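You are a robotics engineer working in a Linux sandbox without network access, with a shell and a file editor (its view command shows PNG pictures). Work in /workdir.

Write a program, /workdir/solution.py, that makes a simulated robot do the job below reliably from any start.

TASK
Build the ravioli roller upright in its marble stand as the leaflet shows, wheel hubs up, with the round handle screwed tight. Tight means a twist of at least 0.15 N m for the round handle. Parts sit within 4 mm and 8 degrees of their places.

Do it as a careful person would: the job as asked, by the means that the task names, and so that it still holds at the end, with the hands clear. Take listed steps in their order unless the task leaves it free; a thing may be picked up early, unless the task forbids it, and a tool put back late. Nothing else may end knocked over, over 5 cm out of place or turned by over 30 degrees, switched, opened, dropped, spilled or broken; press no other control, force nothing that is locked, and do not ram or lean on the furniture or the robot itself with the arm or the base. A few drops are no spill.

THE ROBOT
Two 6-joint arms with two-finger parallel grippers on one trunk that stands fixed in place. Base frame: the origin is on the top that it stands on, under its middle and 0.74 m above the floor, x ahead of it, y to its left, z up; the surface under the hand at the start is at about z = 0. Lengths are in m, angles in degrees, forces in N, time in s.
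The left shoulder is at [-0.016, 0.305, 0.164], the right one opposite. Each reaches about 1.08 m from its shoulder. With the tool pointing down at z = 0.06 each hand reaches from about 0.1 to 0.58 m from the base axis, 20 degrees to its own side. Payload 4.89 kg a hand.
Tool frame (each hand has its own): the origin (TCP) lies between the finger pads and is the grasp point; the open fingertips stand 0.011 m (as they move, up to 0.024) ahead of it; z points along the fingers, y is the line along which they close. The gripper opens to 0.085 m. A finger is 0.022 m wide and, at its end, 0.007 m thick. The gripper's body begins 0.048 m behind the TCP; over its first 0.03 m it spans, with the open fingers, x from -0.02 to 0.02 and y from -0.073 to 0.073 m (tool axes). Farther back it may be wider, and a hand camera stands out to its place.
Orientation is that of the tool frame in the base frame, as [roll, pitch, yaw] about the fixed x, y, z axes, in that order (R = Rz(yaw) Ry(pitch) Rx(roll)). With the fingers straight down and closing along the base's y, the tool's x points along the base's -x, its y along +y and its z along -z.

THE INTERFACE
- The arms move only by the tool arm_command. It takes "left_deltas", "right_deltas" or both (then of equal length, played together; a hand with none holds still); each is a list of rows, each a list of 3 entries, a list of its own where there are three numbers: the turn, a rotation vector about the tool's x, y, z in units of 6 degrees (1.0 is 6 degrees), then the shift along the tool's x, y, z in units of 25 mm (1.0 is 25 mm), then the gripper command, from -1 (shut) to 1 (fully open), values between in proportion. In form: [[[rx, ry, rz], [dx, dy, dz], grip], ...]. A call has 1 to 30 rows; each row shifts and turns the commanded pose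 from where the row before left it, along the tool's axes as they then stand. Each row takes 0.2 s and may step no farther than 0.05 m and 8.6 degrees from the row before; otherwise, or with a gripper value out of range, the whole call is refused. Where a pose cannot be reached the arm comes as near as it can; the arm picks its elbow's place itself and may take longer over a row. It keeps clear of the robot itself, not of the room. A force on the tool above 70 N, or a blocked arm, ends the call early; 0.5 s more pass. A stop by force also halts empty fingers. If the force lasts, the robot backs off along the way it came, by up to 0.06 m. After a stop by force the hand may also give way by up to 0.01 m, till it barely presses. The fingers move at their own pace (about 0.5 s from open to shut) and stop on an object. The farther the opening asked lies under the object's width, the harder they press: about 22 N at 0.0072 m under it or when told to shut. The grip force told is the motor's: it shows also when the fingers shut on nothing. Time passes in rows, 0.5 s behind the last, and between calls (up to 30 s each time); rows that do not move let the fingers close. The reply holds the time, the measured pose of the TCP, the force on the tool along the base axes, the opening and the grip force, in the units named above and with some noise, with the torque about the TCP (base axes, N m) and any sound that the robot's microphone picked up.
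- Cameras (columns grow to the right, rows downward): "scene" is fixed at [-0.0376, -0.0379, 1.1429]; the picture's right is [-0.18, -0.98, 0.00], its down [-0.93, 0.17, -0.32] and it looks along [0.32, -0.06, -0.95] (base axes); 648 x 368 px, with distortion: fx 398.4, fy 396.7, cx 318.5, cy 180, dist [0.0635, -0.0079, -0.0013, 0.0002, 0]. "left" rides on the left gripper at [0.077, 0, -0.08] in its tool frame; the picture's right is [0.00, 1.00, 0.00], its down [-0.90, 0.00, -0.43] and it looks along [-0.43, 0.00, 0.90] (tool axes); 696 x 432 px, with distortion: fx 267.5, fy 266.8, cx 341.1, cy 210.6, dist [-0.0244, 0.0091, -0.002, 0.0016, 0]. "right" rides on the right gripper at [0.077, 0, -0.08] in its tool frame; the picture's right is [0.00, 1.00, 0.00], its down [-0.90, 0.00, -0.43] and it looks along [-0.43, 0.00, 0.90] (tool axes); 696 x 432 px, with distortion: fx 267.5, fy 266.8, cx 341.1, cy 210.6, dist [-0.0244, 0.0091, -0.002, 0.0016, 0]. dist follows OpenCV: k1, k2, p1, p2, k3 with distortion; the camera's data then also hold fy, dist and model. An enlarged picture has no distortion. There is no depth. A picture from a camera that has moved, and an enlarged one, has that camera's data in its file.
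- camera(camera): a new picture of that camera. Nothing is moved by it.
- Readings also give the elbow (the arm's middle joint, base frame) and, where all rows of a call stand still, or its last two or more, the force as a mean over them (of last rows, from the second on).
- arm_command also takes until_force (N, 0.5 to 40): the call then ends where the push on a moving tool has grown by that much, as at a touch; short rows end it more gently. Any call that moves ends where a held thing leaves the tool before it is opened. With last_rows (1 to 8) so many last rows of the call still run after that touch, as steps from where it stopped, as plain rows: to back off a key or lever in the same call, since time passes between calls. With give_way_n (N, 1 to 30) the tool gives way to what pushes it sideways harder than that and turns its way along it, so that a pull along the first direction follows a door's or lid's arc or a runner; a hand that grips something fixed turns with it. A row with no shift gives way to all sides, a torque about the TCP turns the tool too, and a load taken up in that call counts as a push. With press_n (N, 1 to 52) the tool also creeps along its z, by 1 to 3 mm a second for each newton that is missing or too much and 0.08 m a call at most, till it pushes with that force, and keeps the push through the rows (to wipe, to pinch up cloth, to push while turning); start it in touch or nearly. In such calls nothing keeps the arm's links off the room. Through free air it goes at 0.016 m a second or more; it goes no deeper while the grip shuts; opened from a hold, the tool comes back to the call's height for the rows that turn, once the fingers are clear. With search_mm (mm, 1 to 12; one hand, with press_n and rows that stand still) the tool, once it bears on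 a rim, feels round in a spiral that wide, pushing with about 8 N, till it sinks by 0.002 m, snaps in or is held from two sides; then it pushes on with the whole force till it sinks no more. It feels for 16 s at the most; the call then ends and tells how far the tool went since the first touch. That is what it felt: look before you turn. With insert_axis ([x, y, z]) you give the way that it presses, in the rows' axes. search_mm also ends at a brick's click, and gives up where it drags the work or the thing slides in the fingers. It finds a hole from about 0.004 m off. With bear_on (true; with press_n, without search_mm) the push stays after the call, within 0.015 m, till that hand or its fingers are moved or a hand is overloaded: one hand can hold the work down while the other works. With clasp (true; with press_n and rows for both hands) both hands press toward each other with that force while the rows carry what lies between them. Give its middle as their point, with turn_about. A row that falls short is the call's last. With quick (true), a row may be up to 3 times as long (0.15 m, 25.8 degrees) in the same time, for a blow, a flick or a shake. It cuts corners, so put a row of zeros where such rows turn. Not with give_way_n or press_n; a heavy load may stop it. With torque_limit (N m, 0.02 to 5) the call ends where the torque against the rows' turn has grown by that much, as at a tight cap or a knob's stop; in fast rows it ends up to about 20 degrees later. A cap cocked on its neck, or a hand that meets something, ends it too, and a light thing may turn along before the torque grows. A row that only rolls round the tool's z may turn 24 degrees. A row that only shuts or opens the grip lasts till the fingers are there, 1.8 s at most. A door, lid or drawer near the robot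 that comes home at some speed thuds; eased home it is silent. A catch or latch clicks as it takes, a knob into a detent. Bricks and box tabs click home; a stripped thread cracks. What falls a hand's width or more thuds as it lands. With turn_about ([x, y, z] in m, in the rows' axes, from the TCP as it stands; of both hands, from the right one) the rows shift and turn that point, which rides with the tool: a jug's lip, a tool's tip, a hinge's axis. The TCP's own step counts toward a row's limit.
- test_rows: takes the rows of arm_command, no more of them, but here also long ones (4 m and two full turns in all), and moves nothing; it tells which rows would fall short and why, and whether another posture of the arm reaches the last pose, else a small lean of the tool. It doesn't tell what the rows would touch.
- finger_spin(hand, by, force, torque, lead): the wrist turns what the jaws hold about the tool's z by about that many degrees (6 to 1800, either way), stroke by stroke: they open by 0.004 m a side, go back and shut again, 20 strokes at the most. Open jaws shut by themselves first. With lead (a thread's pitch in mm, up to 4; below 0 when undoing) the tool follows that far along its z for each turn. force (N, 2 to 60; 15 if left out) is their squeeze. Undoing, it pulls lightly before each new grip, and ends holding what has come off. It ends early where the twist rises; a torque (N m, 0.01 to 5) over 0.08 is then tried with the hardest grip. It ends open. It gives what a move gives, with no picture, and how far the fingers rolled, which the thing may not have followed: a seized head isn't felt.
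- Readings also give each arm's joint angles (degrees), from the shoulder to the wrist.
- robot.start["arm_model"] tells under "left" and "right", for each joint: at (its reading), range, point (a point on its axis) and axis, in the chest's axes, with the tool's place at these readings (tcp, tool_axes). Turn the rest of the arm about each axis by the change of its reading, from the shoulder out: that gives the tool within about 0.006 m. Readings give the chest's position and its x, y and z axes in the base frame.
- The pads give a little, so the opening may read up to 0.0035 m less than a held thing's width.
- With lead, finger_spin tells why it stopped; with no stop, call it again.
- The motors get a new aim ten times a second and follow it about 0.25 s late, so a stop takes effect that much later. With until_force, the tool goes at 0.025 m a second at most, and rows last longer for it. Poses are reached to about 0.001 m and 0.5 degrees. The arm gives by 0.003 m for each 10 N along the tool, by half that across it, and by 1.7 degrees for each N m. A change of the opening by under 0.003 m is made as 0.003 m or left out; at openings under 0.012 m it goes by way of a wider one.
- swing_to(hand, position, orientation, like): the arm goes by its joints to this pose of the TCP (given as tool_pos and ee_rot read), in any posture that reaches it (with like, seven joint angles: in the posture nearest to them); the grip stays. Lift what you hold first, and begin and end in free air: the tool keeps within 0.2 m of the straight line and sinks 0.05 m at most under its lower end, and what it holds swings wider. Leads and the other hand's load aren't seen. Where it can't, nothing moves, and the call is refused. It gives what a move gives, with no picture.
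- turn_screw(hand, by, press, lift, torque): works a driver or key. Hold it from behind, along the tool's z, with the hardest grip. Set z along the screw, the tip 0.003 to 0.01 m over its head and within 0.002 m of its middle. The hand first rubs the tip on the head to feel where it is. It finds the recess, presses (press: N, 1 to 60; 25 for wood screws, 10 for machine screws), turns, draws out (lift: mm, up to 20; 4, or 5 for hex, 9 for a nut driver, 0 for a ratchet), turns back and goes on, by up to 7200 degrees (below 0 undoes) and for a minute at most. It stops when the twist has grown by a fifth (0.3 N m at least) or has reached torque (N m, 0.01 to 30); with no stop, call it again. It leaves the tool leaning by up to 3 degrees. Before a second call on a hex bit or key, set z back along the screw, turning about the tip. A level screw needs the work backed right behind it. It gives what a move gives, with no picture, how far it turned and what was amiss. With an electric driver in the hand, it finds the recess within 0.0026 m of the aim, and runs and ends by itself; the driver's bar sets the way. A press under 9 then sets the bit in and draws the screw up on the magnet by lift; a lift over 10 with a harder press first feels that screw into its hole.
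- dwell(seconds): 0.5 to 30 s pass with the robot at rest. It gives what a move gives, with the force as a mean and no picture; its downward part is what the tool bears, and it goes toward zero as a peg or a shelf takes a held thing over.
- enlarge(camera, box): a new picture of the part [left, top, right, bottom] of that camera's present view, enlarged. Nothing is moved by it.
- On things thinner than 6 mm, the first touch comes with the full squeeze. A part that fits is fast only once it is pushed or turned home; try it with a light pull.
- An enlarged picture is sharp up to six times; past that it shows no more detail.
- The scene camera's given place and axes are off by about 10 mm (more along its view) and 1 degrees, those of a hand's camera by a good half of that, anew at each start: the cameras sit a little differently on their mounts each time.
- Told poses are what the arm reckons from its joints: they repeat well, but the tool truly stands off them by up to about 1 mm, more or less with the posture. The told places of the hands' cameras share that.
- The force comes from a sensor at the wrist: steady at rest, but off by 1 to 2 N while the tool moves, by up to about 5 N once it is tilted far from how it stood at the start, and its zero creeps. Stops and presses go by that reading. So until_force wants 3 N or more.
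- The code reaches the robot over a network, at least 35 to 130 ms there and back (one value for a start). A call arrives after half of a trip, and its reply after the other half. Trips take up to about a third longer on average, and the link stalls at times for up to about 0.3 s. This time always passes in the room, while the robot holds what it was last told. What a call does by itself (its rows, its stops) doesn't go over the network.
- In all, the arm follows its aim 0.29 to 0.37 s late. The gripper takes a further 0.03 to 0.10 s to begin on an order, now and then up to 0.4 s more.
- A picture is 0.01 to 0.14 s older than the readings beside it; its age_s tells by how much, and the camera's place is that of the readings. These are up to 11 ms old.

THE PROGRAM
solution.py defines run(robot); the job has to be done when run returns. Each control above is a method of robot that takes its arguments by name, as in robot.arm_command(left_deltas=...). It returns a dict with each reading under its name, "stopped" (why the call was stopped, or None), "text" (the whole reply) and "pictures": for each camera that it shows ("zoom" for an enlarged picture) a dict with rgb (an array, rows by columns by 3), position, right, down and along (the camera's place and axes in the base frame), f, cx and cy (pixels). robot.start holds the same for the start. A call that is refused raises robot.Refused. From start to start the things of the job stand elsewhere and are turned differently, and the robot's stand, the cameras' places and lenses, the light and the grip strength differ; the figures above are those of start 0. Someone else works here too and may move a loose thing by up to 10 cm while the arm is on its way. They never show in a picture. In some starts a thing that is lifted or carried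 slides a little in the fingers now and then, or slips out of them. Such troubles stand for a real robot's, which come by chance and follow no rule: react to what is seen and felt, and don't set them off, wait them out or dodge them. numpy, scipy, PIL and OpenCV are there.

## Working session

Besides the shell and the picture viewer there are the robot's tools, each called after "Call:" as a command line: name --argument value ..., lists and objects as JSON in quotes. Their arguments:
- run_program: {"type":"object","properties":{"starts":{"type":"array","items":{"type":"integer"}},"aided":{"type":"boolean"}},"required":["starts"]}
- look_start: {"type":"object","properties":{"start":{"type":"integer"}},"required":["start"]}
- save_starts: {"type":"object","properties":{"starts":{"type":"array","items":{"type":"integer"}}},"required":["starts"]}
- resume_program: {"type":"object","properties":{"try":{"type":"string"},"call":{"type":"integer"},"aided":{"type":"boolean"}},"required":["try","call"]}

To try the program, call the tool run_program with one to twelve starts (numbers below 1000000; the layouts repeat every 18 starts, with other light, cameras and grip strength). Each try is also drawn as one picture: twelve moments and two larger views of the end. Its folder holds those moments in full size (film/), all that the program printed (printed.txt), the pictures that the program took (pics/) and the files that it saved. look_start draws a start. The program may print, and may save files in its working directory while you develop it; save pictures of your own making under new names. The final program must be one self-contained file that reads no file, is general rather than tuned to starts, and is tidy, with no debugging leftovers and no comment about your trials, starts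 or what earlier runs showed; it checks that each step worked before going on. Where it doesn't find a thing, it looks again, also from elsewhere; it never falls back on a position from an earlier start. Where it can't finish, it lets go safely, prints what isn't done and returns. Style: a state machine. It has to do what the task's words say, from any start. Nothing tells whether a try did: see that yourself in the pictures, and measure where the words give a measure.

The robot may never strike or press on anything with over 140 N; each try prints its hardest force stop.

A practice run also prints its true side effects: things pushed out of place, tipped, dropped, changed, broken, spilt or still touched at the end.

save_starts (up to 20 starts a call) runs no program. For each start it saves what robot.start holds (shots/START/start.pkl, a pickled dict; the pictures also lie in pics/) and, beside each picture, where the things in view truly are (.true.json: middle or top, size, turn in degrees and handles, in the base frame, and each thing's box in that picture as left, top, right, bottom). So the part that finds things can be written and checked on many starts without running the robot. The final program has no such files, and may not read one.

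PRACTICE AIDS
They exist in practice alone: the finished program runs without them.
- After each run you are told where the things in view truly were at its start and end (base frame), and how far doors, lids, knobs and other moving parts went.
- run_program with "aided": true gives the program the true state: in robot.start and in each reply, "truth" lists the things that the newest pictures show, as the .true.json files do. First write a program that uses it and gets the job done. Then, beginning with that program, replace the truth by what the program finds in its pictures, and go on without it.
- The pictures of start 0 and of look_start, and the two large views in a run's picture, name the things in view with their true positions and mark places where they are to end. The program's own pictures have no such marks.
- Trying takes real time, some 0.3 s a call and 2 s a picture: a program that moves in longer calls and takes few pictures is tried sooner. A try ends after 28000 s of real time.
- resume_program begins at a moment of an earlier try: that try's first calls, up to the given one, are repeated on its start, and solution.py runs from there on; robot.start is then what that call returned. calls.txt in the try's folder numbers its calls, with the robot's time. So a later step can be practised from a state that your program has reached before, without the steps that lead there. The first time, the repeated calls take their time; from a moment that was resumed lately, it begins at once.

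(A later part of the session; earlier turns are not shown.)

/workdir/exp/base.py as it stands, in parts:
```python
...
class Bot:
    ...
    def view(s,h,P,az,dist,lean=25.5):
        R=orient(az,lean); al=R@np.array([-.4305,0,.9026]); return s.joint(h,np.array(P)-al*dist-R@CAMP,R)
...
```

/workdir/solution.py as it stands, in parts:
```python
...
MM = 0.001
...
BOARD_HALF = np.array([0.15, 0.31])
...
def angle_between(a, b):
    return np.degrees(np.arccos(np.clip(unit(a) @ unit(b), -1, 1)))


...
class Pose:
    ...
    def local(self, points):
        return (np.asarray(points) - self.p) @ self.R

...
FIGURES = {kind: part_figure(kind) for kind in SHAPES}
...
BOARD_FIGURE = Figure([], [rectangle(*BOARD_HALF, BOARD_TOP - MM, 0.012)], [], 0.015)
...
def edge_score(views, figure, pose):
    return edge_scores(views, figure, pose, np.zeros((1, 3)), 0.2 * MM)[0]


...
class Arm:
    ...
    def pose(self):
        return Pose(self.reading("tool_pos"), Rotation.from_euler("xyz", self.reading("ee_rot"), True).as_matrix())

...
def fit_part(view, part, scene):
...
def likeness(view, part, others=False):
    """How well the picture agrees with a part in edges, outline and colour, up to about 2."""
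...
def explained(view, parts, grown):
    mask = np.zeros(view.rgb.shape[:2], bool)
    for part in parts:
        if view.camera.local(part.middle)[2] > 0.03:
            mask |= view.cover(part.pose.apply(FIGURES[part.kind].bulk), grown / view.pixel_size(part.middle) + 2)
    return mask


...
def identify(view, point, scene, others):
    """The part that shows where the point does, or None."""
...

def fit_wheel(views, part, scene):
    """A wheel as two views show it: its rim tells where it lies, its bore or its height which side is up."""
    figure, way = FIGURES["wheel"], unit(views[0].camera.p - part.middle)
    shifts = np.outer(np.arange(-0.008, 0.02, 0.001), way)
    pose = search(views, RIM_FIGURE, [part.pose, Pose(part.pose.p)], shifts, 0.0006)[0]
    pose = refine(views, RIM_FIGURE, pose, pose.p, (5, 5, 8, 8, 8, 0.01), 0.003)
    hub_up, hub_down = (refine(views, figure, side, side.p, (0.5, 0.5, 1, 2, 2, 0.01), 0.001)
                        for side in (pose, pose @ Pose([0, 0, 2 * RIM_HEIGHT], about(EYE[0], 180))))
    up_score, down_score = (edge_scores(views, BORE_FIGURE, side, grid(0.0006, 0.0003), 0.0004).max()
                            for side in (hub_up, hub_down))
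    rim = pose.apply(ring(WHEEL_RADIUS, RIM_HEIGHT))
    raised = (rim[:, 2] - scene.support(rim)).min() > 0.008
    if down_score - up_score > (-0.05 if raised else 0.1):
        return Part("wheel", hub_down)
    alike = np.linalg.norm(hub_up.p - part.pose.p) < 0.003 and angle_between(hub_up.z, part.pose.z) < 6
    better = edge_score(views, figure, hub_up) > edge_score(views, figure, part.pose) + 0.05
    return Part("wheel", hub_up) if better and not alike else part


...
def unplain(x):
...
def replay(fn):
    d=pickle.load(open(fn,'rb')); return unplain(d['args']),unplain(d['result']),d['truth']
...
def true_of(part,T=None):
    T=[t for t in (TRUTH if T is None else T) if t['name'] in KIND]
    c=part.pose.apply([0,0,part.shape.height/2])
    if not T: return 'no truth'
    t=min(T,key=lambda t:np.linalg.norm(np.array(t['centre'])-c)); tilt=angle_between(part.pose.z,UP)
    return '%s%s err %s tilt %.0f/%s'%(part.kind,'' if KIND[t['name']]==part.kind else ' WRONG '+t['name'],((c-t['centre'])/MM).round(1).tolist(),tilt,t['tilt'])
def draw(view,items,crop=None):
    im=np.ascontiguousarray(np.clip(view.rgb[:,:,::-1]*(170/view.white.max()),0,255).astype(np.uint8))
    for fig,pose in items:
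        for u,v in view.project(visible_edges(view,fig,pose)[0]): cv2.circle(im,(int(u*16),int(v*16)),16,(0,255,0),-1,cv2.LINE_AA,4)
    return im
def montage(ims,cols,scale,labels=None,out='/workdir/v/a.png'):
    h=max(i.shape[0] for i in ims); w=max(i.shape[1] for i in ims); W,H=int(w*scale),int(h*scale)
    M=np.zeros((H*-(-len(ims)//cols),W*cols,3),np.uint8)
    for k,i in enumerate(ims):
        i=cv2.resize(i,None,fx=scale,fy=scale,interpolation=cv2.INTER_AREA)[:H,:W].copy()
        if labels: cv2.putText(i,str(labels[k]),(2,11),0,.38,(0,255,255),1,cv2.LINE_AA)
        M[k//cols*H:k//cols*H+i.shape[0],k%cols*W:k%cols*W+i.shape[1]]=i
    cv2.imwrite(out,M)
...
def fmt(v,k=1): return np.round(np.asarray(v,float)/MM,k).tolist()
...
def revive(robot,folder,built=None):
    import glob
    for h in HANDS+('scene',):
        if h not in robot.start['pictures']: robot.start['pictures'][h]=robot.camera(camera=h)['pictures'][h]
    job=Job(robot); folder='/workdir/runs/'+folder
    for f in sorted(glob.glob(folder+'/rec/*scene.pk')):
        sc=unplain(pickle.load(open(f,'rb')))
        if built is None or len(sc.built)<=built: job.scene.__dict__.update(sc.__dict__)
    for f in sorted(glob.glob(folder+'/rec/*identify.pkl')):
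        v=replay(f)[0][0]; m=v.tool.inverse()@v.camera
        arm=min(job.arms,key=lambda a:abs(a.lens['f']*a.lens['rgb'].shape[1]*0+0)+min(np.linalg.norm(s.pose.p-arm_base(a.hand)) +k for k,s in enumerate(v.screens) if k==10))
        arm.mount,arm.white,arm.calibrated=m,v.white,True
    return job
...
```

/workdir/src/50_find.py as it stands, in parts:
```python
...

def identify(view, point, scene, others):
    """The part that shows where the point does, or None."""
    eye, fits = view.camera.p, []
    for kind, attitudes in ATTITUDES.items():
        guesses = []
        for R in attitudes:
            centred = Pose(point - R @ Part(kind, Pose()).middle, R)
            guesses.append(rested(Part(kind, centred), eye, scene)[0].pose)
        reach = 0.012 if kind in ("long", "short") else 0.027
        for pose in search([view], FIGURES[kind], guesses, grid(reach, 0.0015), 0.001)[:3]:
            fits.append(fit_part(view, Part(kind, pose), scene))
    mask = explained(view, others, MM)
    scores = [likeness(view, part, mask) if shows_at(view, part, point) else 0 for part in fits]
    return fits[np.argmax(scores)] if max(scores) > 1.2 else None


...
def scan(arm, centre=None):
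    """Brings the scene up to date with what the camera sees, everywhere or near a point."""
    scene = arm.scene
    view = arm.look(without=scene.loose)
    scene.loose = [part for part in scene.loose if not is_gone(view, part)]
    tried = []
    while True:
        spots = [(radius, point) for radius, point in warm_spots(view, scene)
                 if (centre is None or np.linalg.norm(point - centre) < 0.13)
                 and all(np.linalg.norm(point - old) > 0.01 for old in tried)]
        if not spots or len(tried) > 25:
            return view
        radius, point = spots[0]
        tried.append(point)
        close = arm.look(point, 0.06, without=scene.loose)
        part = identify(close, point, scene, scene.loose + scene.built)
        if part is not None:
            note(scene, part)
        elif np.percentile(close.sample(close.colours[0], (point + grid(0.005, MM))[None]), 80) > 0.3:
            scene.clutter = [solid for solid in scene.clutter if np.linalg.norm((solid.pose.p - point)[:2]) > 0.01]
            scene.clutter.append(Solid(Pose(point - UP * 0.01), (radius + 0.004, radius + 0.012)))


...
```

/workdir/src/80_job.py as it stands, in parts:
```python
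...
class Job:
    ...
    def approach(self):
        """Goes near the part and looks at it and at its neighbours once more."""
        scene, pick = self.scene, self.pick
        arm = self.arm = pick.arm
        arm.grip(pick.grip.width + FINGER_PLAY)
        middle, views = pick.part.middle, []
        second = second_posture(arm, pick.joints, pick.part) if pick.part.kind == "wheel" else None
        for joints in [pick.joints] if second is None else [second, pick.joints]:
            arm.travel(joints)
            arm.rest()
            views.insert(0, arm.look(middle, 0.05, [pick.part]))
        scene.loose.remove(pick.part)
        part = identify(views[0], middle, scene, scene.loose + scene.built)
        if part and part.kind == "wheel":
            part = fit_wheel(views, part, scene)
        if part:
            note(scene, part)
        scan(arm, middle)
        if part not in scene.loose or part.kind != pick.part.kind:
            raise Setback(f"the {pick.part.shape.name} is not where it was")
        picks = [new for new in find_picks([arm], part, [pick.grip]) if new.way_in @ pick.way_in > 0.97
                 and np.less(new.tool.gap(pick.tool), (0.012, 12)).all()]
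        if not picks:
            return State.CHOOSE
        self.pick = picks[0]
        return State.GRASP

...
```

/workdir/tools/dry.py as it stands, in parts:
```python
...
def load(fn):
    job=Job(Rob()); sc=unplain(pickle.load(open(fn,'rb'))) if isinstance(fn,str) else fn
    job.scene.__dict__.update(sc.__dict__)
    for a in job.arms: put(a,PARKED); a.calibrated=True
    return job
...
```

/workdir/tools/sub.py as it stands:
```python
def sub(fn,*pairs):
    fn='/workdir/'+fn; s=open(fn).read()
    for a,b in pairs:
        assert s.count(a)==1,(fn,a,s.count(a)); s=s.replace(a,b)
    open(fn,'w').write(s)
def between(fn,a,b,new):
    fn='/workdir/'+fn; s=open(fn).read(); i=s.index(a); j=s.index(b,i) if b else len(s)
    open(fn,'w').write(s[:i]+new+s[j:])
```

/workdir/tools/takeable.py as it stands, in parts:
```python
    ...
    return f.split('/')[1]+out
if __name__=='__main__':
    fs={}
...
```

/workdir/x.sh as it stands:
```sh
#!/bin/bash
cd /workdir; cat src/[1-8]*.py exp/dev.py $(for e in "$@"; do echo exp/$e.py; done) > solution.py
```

```bash
cd /workdir && cat > /tmp/t5.py <<'E'
import sys,glob; sys.path.insert(0,'/workdir')
from solution import *
a,r,T=replay('runs/038_start217/rec/032_identify.pkl'); good=r
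for n in ('030','031'):
    a,r,T=replay('runs/038_start217/rec/%s_identify.pkl'%n); view,point,scene,others=a
    p=fit_part(view,good,scene); print(true_of(p,T),likeness(view,p),edge_score([view],FIGURES['short'],p.pose),likeness(view,good))
    view.screens=view.screens+scene.floors[1:]
    p=fit_part(view,good,scene); print(true_of(p,T),likeness(view,p),edge_score([view],FIGURES['short'],p.pose),likeness(view,good))
    r=identify(view,point,scene,others); print(r and (true_of(r,T),likeness(view,r)))
E
python3 /tmp/t5.py
```

```text
short err [-0.9, 0.7, 0.5] tilt 90/90 1.1585690886073168 0.4995737599802541 0.7603671922446521
short err [-0.9, 0.7, 0.5] tilt 90/90 1.3689249741683305 0.7101131677627563 0.8155107085248356
('short err [-0.9, 0.7, 0.5] tilt 90/90', np.float64(1.371437110680263))
short err [-0.8, 0.7, 0.5] tilt 90/90 1.1778363806474643 0.503248780638307 0.8058851972753065
short err [-0.9, 0.7, 0.5] tilt 90/90 1.395534901315431 0.7174950838088989 0.8654178879026787
('short err [-0.9, 0.7, 0.5] tilt 90/90', np.float64(1.394518854537823))
```

```bash
cd /workdir && cat > /tmp/t6.py <<'E'
import sys,glob; sys.path.insert(0,'/workdir')
from solution import *
from multiprocessing import Pool
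def one(f):
    a,r0,T=replay(f)
    if f.endswith('identify.pkl'):
        view,point,scene,others=a
        d=np.abs(scene.board.local(point)[:2])-BOARD_HALF
        if abs(d.max())>0.045 and hash(f)%8: return None
        l0=r0 and likeness(view,r0,explained(view,others,MM))
        view.screens=view.screens+scene.floors[1:]
        r=identify(view,point,scene,others); l=r and likeness(view,r,explained(view,others,MM))
    else:
        views,part,scene=a; l0=l=0
        for view in views: view.screens=view.screens+scene.floors[1:]
        r=fit_wheel(views,part,scene)
    same=(r is None and r0 is None) or (r and r0 and r.kind==r0.kind and np.linalg.norm(r.middle-r0.middle)<0.001 and min(angle_between(r.pose.z,r0.pose.z),angle_between(r.pose.z,-r0.pose.z))<3)
    return same,f,r0 and true_of(r0,T),l0,r and true_of(r,T),l
if __name__=='__main__':
    fs=sorted(sum([glob.glob('runs/%s_*/rec/*%s.pkl'%(n,k)) for n in ('038','035','024') for k in ('identify','fit_wheel')],[]))
    R=[x for x in Pool(2).imap(one,fs) if x]
    print(len(fs),len(R))
    for x in R:
        if not x[0]: print(x[1:])
E
time OMP_NUM_THREADS=1 python3 /tmp/t6.py
```

```text
multiprocessing.pool.RemoteTraceback: 
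"""
Traceback (most recent call last):
  File "/tmp/t6.py", line 14, in one
    views,part,scene=a; l0=l=0
    ^^^^^^^^^^^^^^^^
ValueError: not enough values to unpack (expected 3, got 2)
"""

The above exception was the direct cause of the following exception:

Traceback (most recent call last):
  File "/tmp/t6.py", line 21, in <module>
    R=[x for x in Pool(2).imap(one,fs) if x]
                  ~~~~~~~~~~~~^^^^^^^^
ValueError: not enough values to unpack (expected 3, got 2)

real	0m5.369s
user	0m9.942s
sys	0m0.219s
```

```bash
cd /workdir && sed -i "s/        views,part,scene=a; l0=l=0/        if len(a)<3: return None\n        views,part,scene=a; l0=l=0/" /tmp/t6.py && time OMP_NUM_THREADS=1 python3 /tmp/t6.py
```

```text
1099 483
('runs/024_start13/rec/010_identify.pkl', 'handle err [-5.8, -19.4, -18.0] tilt 79/0', np.float64(1.6507759338228931), 'handle err [-0.7, 2.0, -0.0] tilt 0/0', np.float64(1.7799936183467244))
('runs/024_start17/rec/072_identify.pkl', 'handle err [-0.6, -0.1, -0.0] tilt 90/90', np.float64(1.7880077719688416), None, None)
('runs/035_start210/rec/008_identify.pkl', 'handle err [0.4, 1.9, 0.8] tilt 72/74', np.float64(1.708944083984019), 'handle err [-1.5, -2.5, -6.0] tilt 90/74', np.float64(1.4912063985950408))
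('runs/035_start210/rec/045_identify.pkl', 'long err [-0.1, 0.1, -0.0] tilt 0/0', np.float64(1.8317712962087405), 'long err [1.4, 2.2, -12.0] tilt 0/0', np.float64(1.203712294130764))
('runs/035_start210/rec/053_identify.pkl', None, None, 'handle err [-1.0, 0.6, -1.1] tilt 74/74', np.float64(1.7200339762225367))
('runs/038_start217/rec/015_identify.pkl', 'short err [1.3, -0.3, 1.0] tilt 84/90', np.float64(1.646668751683082), 'short err [0.4, -0.7, 0.5] tilt 90/90', np.float64(1.6392607642875803))
('runs/038_start217/rec/030_identify.pkl', None, None, 'short err [-0.9, 0.7, 0.5] tilt 90/90', np.float64(1.371437110680263))
('runs/038_start217/rec/031_identify.pkl', None, None, 'short err [-0.9, 0.7, 0.5] tilt 90/90', np.float64(1.394518854537823))
real	4m20.525s
user	8m6.081s
sys	0m5.210s
```

```bash
cd /workdir && cat > /tmp/t7.py <<'E'
import sys,glob; sys.path.insert(0,'/workdir')
from solution import *
ims=[];labs=[]
for f in ['024_start13/rec/010','024_start17/rec/072','035_start210/rec/008','035_start210/rec/045','035_start210/rec/053','038_start217/rec/030']:
    a,r0,T=replay('runs/'+f+'_identify.pkl'); view,point,scene,others=a
    r=identify(*a); print(f,fmt(point,0),'board',fmt(scene.board.p),'\n  now',r and (true_of(r,T),likeness(view,r)))
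    ims.append(draw(view,[(FIGURES[r.kind],r.pose)] if r else []))
    view.screens=view.screens+scene.floors[1:]
    r=identify(*a); print('  scr',r and (true_of(r,T),likeness(view,r)))
    ims.append(draw(view,[(BOARD_FIGURE,scene.board)]+([(FIGURES[r.kind],r.pose)] if r else []))); labs+=[f,'']
montage(ims,4,.6,labs)
E
python3 /tmp/t7.py
```

```text
024_start13/rec/010 [300.0, -389.0, 22.0] board [303.9, -98.7, -0.0] 
  now ('handle err [-0.6, 2.0, -0.0] tilt 0/0', np.float64(1.797603812665289))
  scr ('handle err [-0.7, 2.0, -0.0] tilt 0/0', np.float64(1.7799936183467244))
024_start17/rec/072 [261.0, -302.0, 22.0] board [254.3, -50.7, -0.0] 
  now None
  scr None
035_start210/rec/008 [87.0, -209.0, 10.0] board [255.0, 0.4, -0.0] 
  now ('handle err [0.4, 1.9, 0.8] tilt 72/74', np.float64(1.708944083984019))
  scr ('handle err [-1.5, -2.5, -6.0] tilt 90/74', np.float64(1.4912063985950408))
035_start210/rec/045 [406.0, -68.0, 15.0] board [254.1, -0.5, -0.0] 
  now ('long err [-0.1, 0.1, -0.0] tilt 0/0', np.float64(1.8317712962087405))
  scr ('long err [1.4, 2.2, -12.0] tilt 0/0', np.float64(1.203712294130764))
035_start210/rec/053 [83.0, -205.0, 20.0] board [254.1, -0.5, -0.0] 
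  now None
  scr ('handle err [-1.0, 0.6, -1.1] tilt 74/74', np.float64(1.7200339762225367))
038_start217/rec/030 [515.0, -98.0, 13.0] board [355.8, 48.2, -0.0] 
  now None
  scr ('short err [-0.9, 0.7, 0.5] tilt 90/90', np.float64(1.371437110680263))
```

View /workdir/v/a.png

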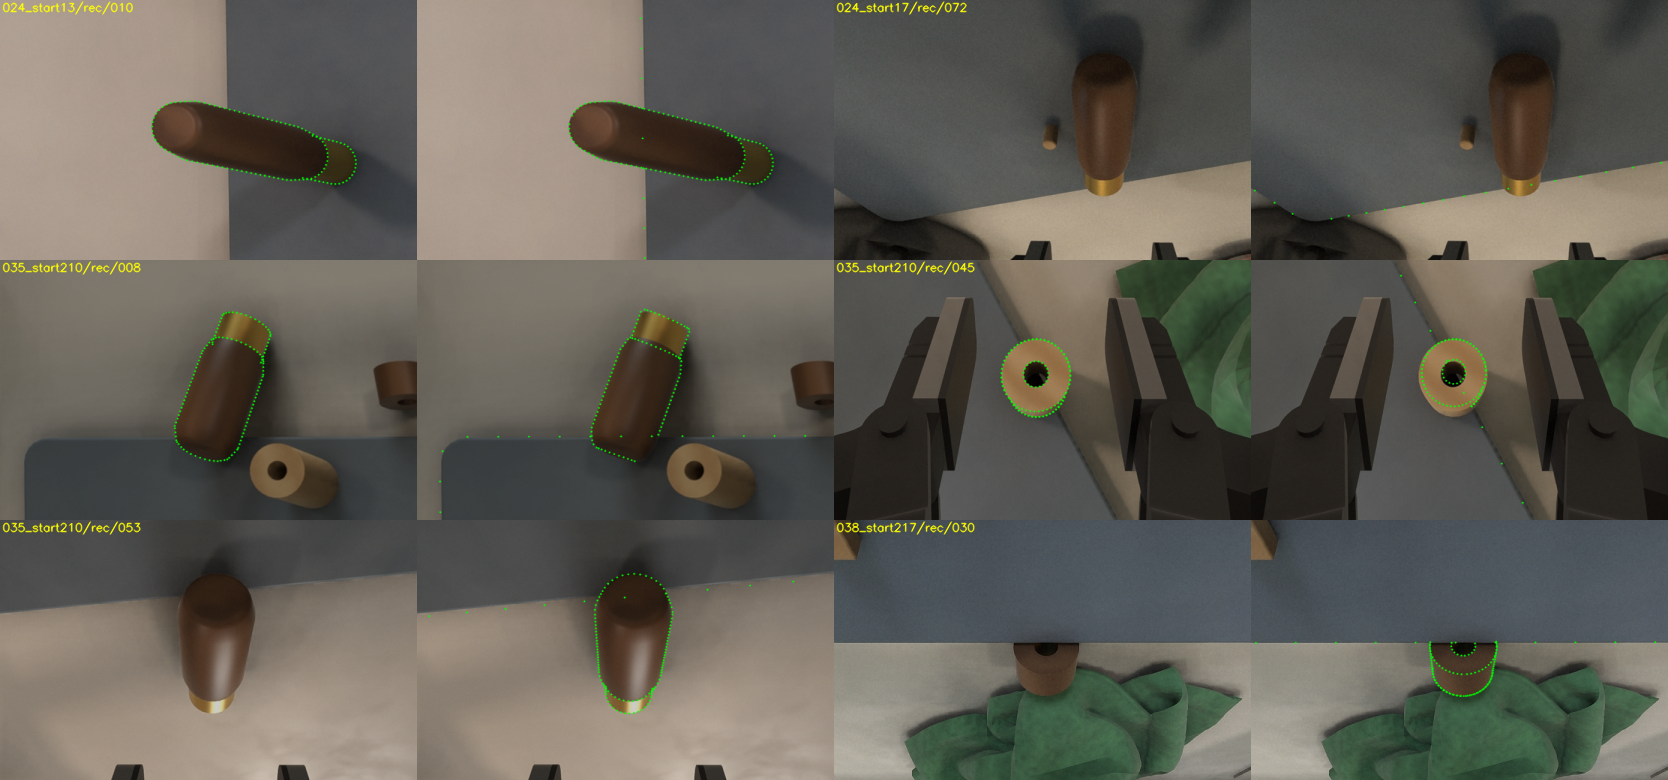

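```bash
cd /workdir && python3 - <<'E'
import sys; sys.path.insert(0,'tools')
from sub import *
sub('src/50_find.py',('''def identify(view, point, scene, others):
    """The part that shows where the point does, or None."""
    eye, fits = view.camera.p, []
''','''def identify(view, point, scene, expected=None):
    """The part that shows where the point does, or None."""
    eye = view.camera.p
    fits = [fit_part(view, expected, scene)] if expected else []
'''),
('''    mask = explained(view, others, MM)
''','''    view.screens = view.screens + scene.floors      # the board's edge may hide a part that lies on the table
    mask = explained(view, scene.loose + scene.built, MM)
'''),
("identify(close, point, scene, scene.loose + scene.built)","identify(close, point, scene)"))
sub('src/80_job.py',("identify(views[0], middle, scene, scene.loose + scene.built)","identify(views[0], middle, scene, pick.part)"))
E
sed -i 's/view.screens + scene.floors      # the/view.screens + scene.floors[1:]      # the/' src/50_find.py
./x.sh e10
cat > /tmp/t6.py <<'E'
import sys,glob; sys.path.insert(0,'/workdir')
from solution import *
from multiprocessing import Pool
def one(f):
    a,r0,T=replay(f)
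    view,point,scene,others=a
    n=int(f.split('/')[-1][:3]); prior=None
    for g in sorted(glob.glob(f.rsplit('/',1)[0]+'/*scene.pk')):
        if int(g.split('/')[-1][:3])<n:
            sc=unplain(pickle.load(open(g,'rb'))); prior=next((p for p in sc.loose if np.linalg.norm(p.middle-point)<1e-6),None)
    d=np.abs(scene.board.local(point)[:2])-BOARD_HALF
    if abs(d.max())>0.045 and (r0 is not None or prior is None) and n%8: return None
    l0=r0 and likeness(view,r0,explained(view,others,MM))
    r=identify(view,point,scene,prior); l=r and likeness(view,r,explained(view,others,MM))
    same=(r is None and r0 is None) or (r and r0 and r.kind==r0.kind and np.linalg.norm(r.middle-r0.middle)<0.001 and min(angle_between(r.pose.z,r0.pose.z),angle_between(r.pose.z,-r0.pose.z))<3)
    if prior and r is None: same=False
    return same,f,prior and true_of(prior,T),r0 and true_of(r0,T),l0 and round(float(l0),2),r and true_of(r,T),l and round(float(l),2)
if __name__=='__main__':
    fs=sorted(sum([glob.glob('runs/%s_*/rec/*identify.pkl'%n) for n in ('038','035','024','023')],[]))
    R=[x for x in Pool(2).imap(one,fs) if x]
    print(len(fs),len(R),sum(bool(x[2]) for x in R))
    for x in R:
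        if not x[0]: print(x[1:])
E
time OMP_NUM_THREADS=1 python3 /tmp/t6.py
```

```text
1110 443 212
('runs/023_start9/rec/010_identify.pkl', None, 'handle err [-5.1, -33.3, -14.9] tilt 105/0', 1.3, 'handle err [-0.8, -0.3, -0.0] tilt 0/0', 1.79)
('runs/024_start13/rec/010_identify.pkl', None, 'handle err [-5.8, -19.4, -18.0] tilt 79/0', 1.65, 'handle err [-0.6, 2.0, -0.0] tilt 0/0', 1.8)
('runs/024_start16/rec/068_identify.pkl', 'handle err [116.6, -24.4, 0.0] tilt 90/90', None, None, None, None)
('runs/024_start17/rec/044_identify.pkl', 'short WRONG fluted wheel err [35.3, -89.4, 5.5] tilt 90/0', None, None, None, None)
('runs/024_start17/rec/072_identify.pkl', None, 'handle err [-0.6, -0.1, -0.0] tilt 90/90', 1.79, None, None)
('runs/035_start209/rec/057_identify.pkl', 'handle err [-1.3, -82.9, 0.0] tilt 90/90', None, None, None, None)
('runs/035_start210/rec/053_identify.pkl', 'handle err [0.4, 1.9, 0.8] tilt 72/74', None, None, 'handle err [-1.0, 0.7, -1.1] tilt 74/74', 1.72)
('runs/035_start212/rec/052_identify.pkl', 'handle err [-50.4, -19.4, -0.0] tilt 90/90', None, None, None, None)
('runs/038_start214/rec/048_identify.pkl', 'long err [34.8, 82.9, 0.0] tilt 0/0', None, None, None, None)
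('runs/038_start217/rec/030_identify.pkl', 'short err [1.3, -0.3, 1.0] tilt 84/90', None, None, 'short err [-0.9, 0.7, 0.5] tilt 90/90', 1.37)
('runs/038_start217/rec/031_identify.pkl', None, None, None, 'short err [-0.8, 0.7, 0.5] tilt 90/90', 1.4)
('runs/038_start220/rec/033_identify.pkl', 'wheel err [-19.9, 66.3, -0.5] tilt 0/0', None, None, None, None)
real	6m41.833s
user	10m15.890s
sys	0m4.676s
```

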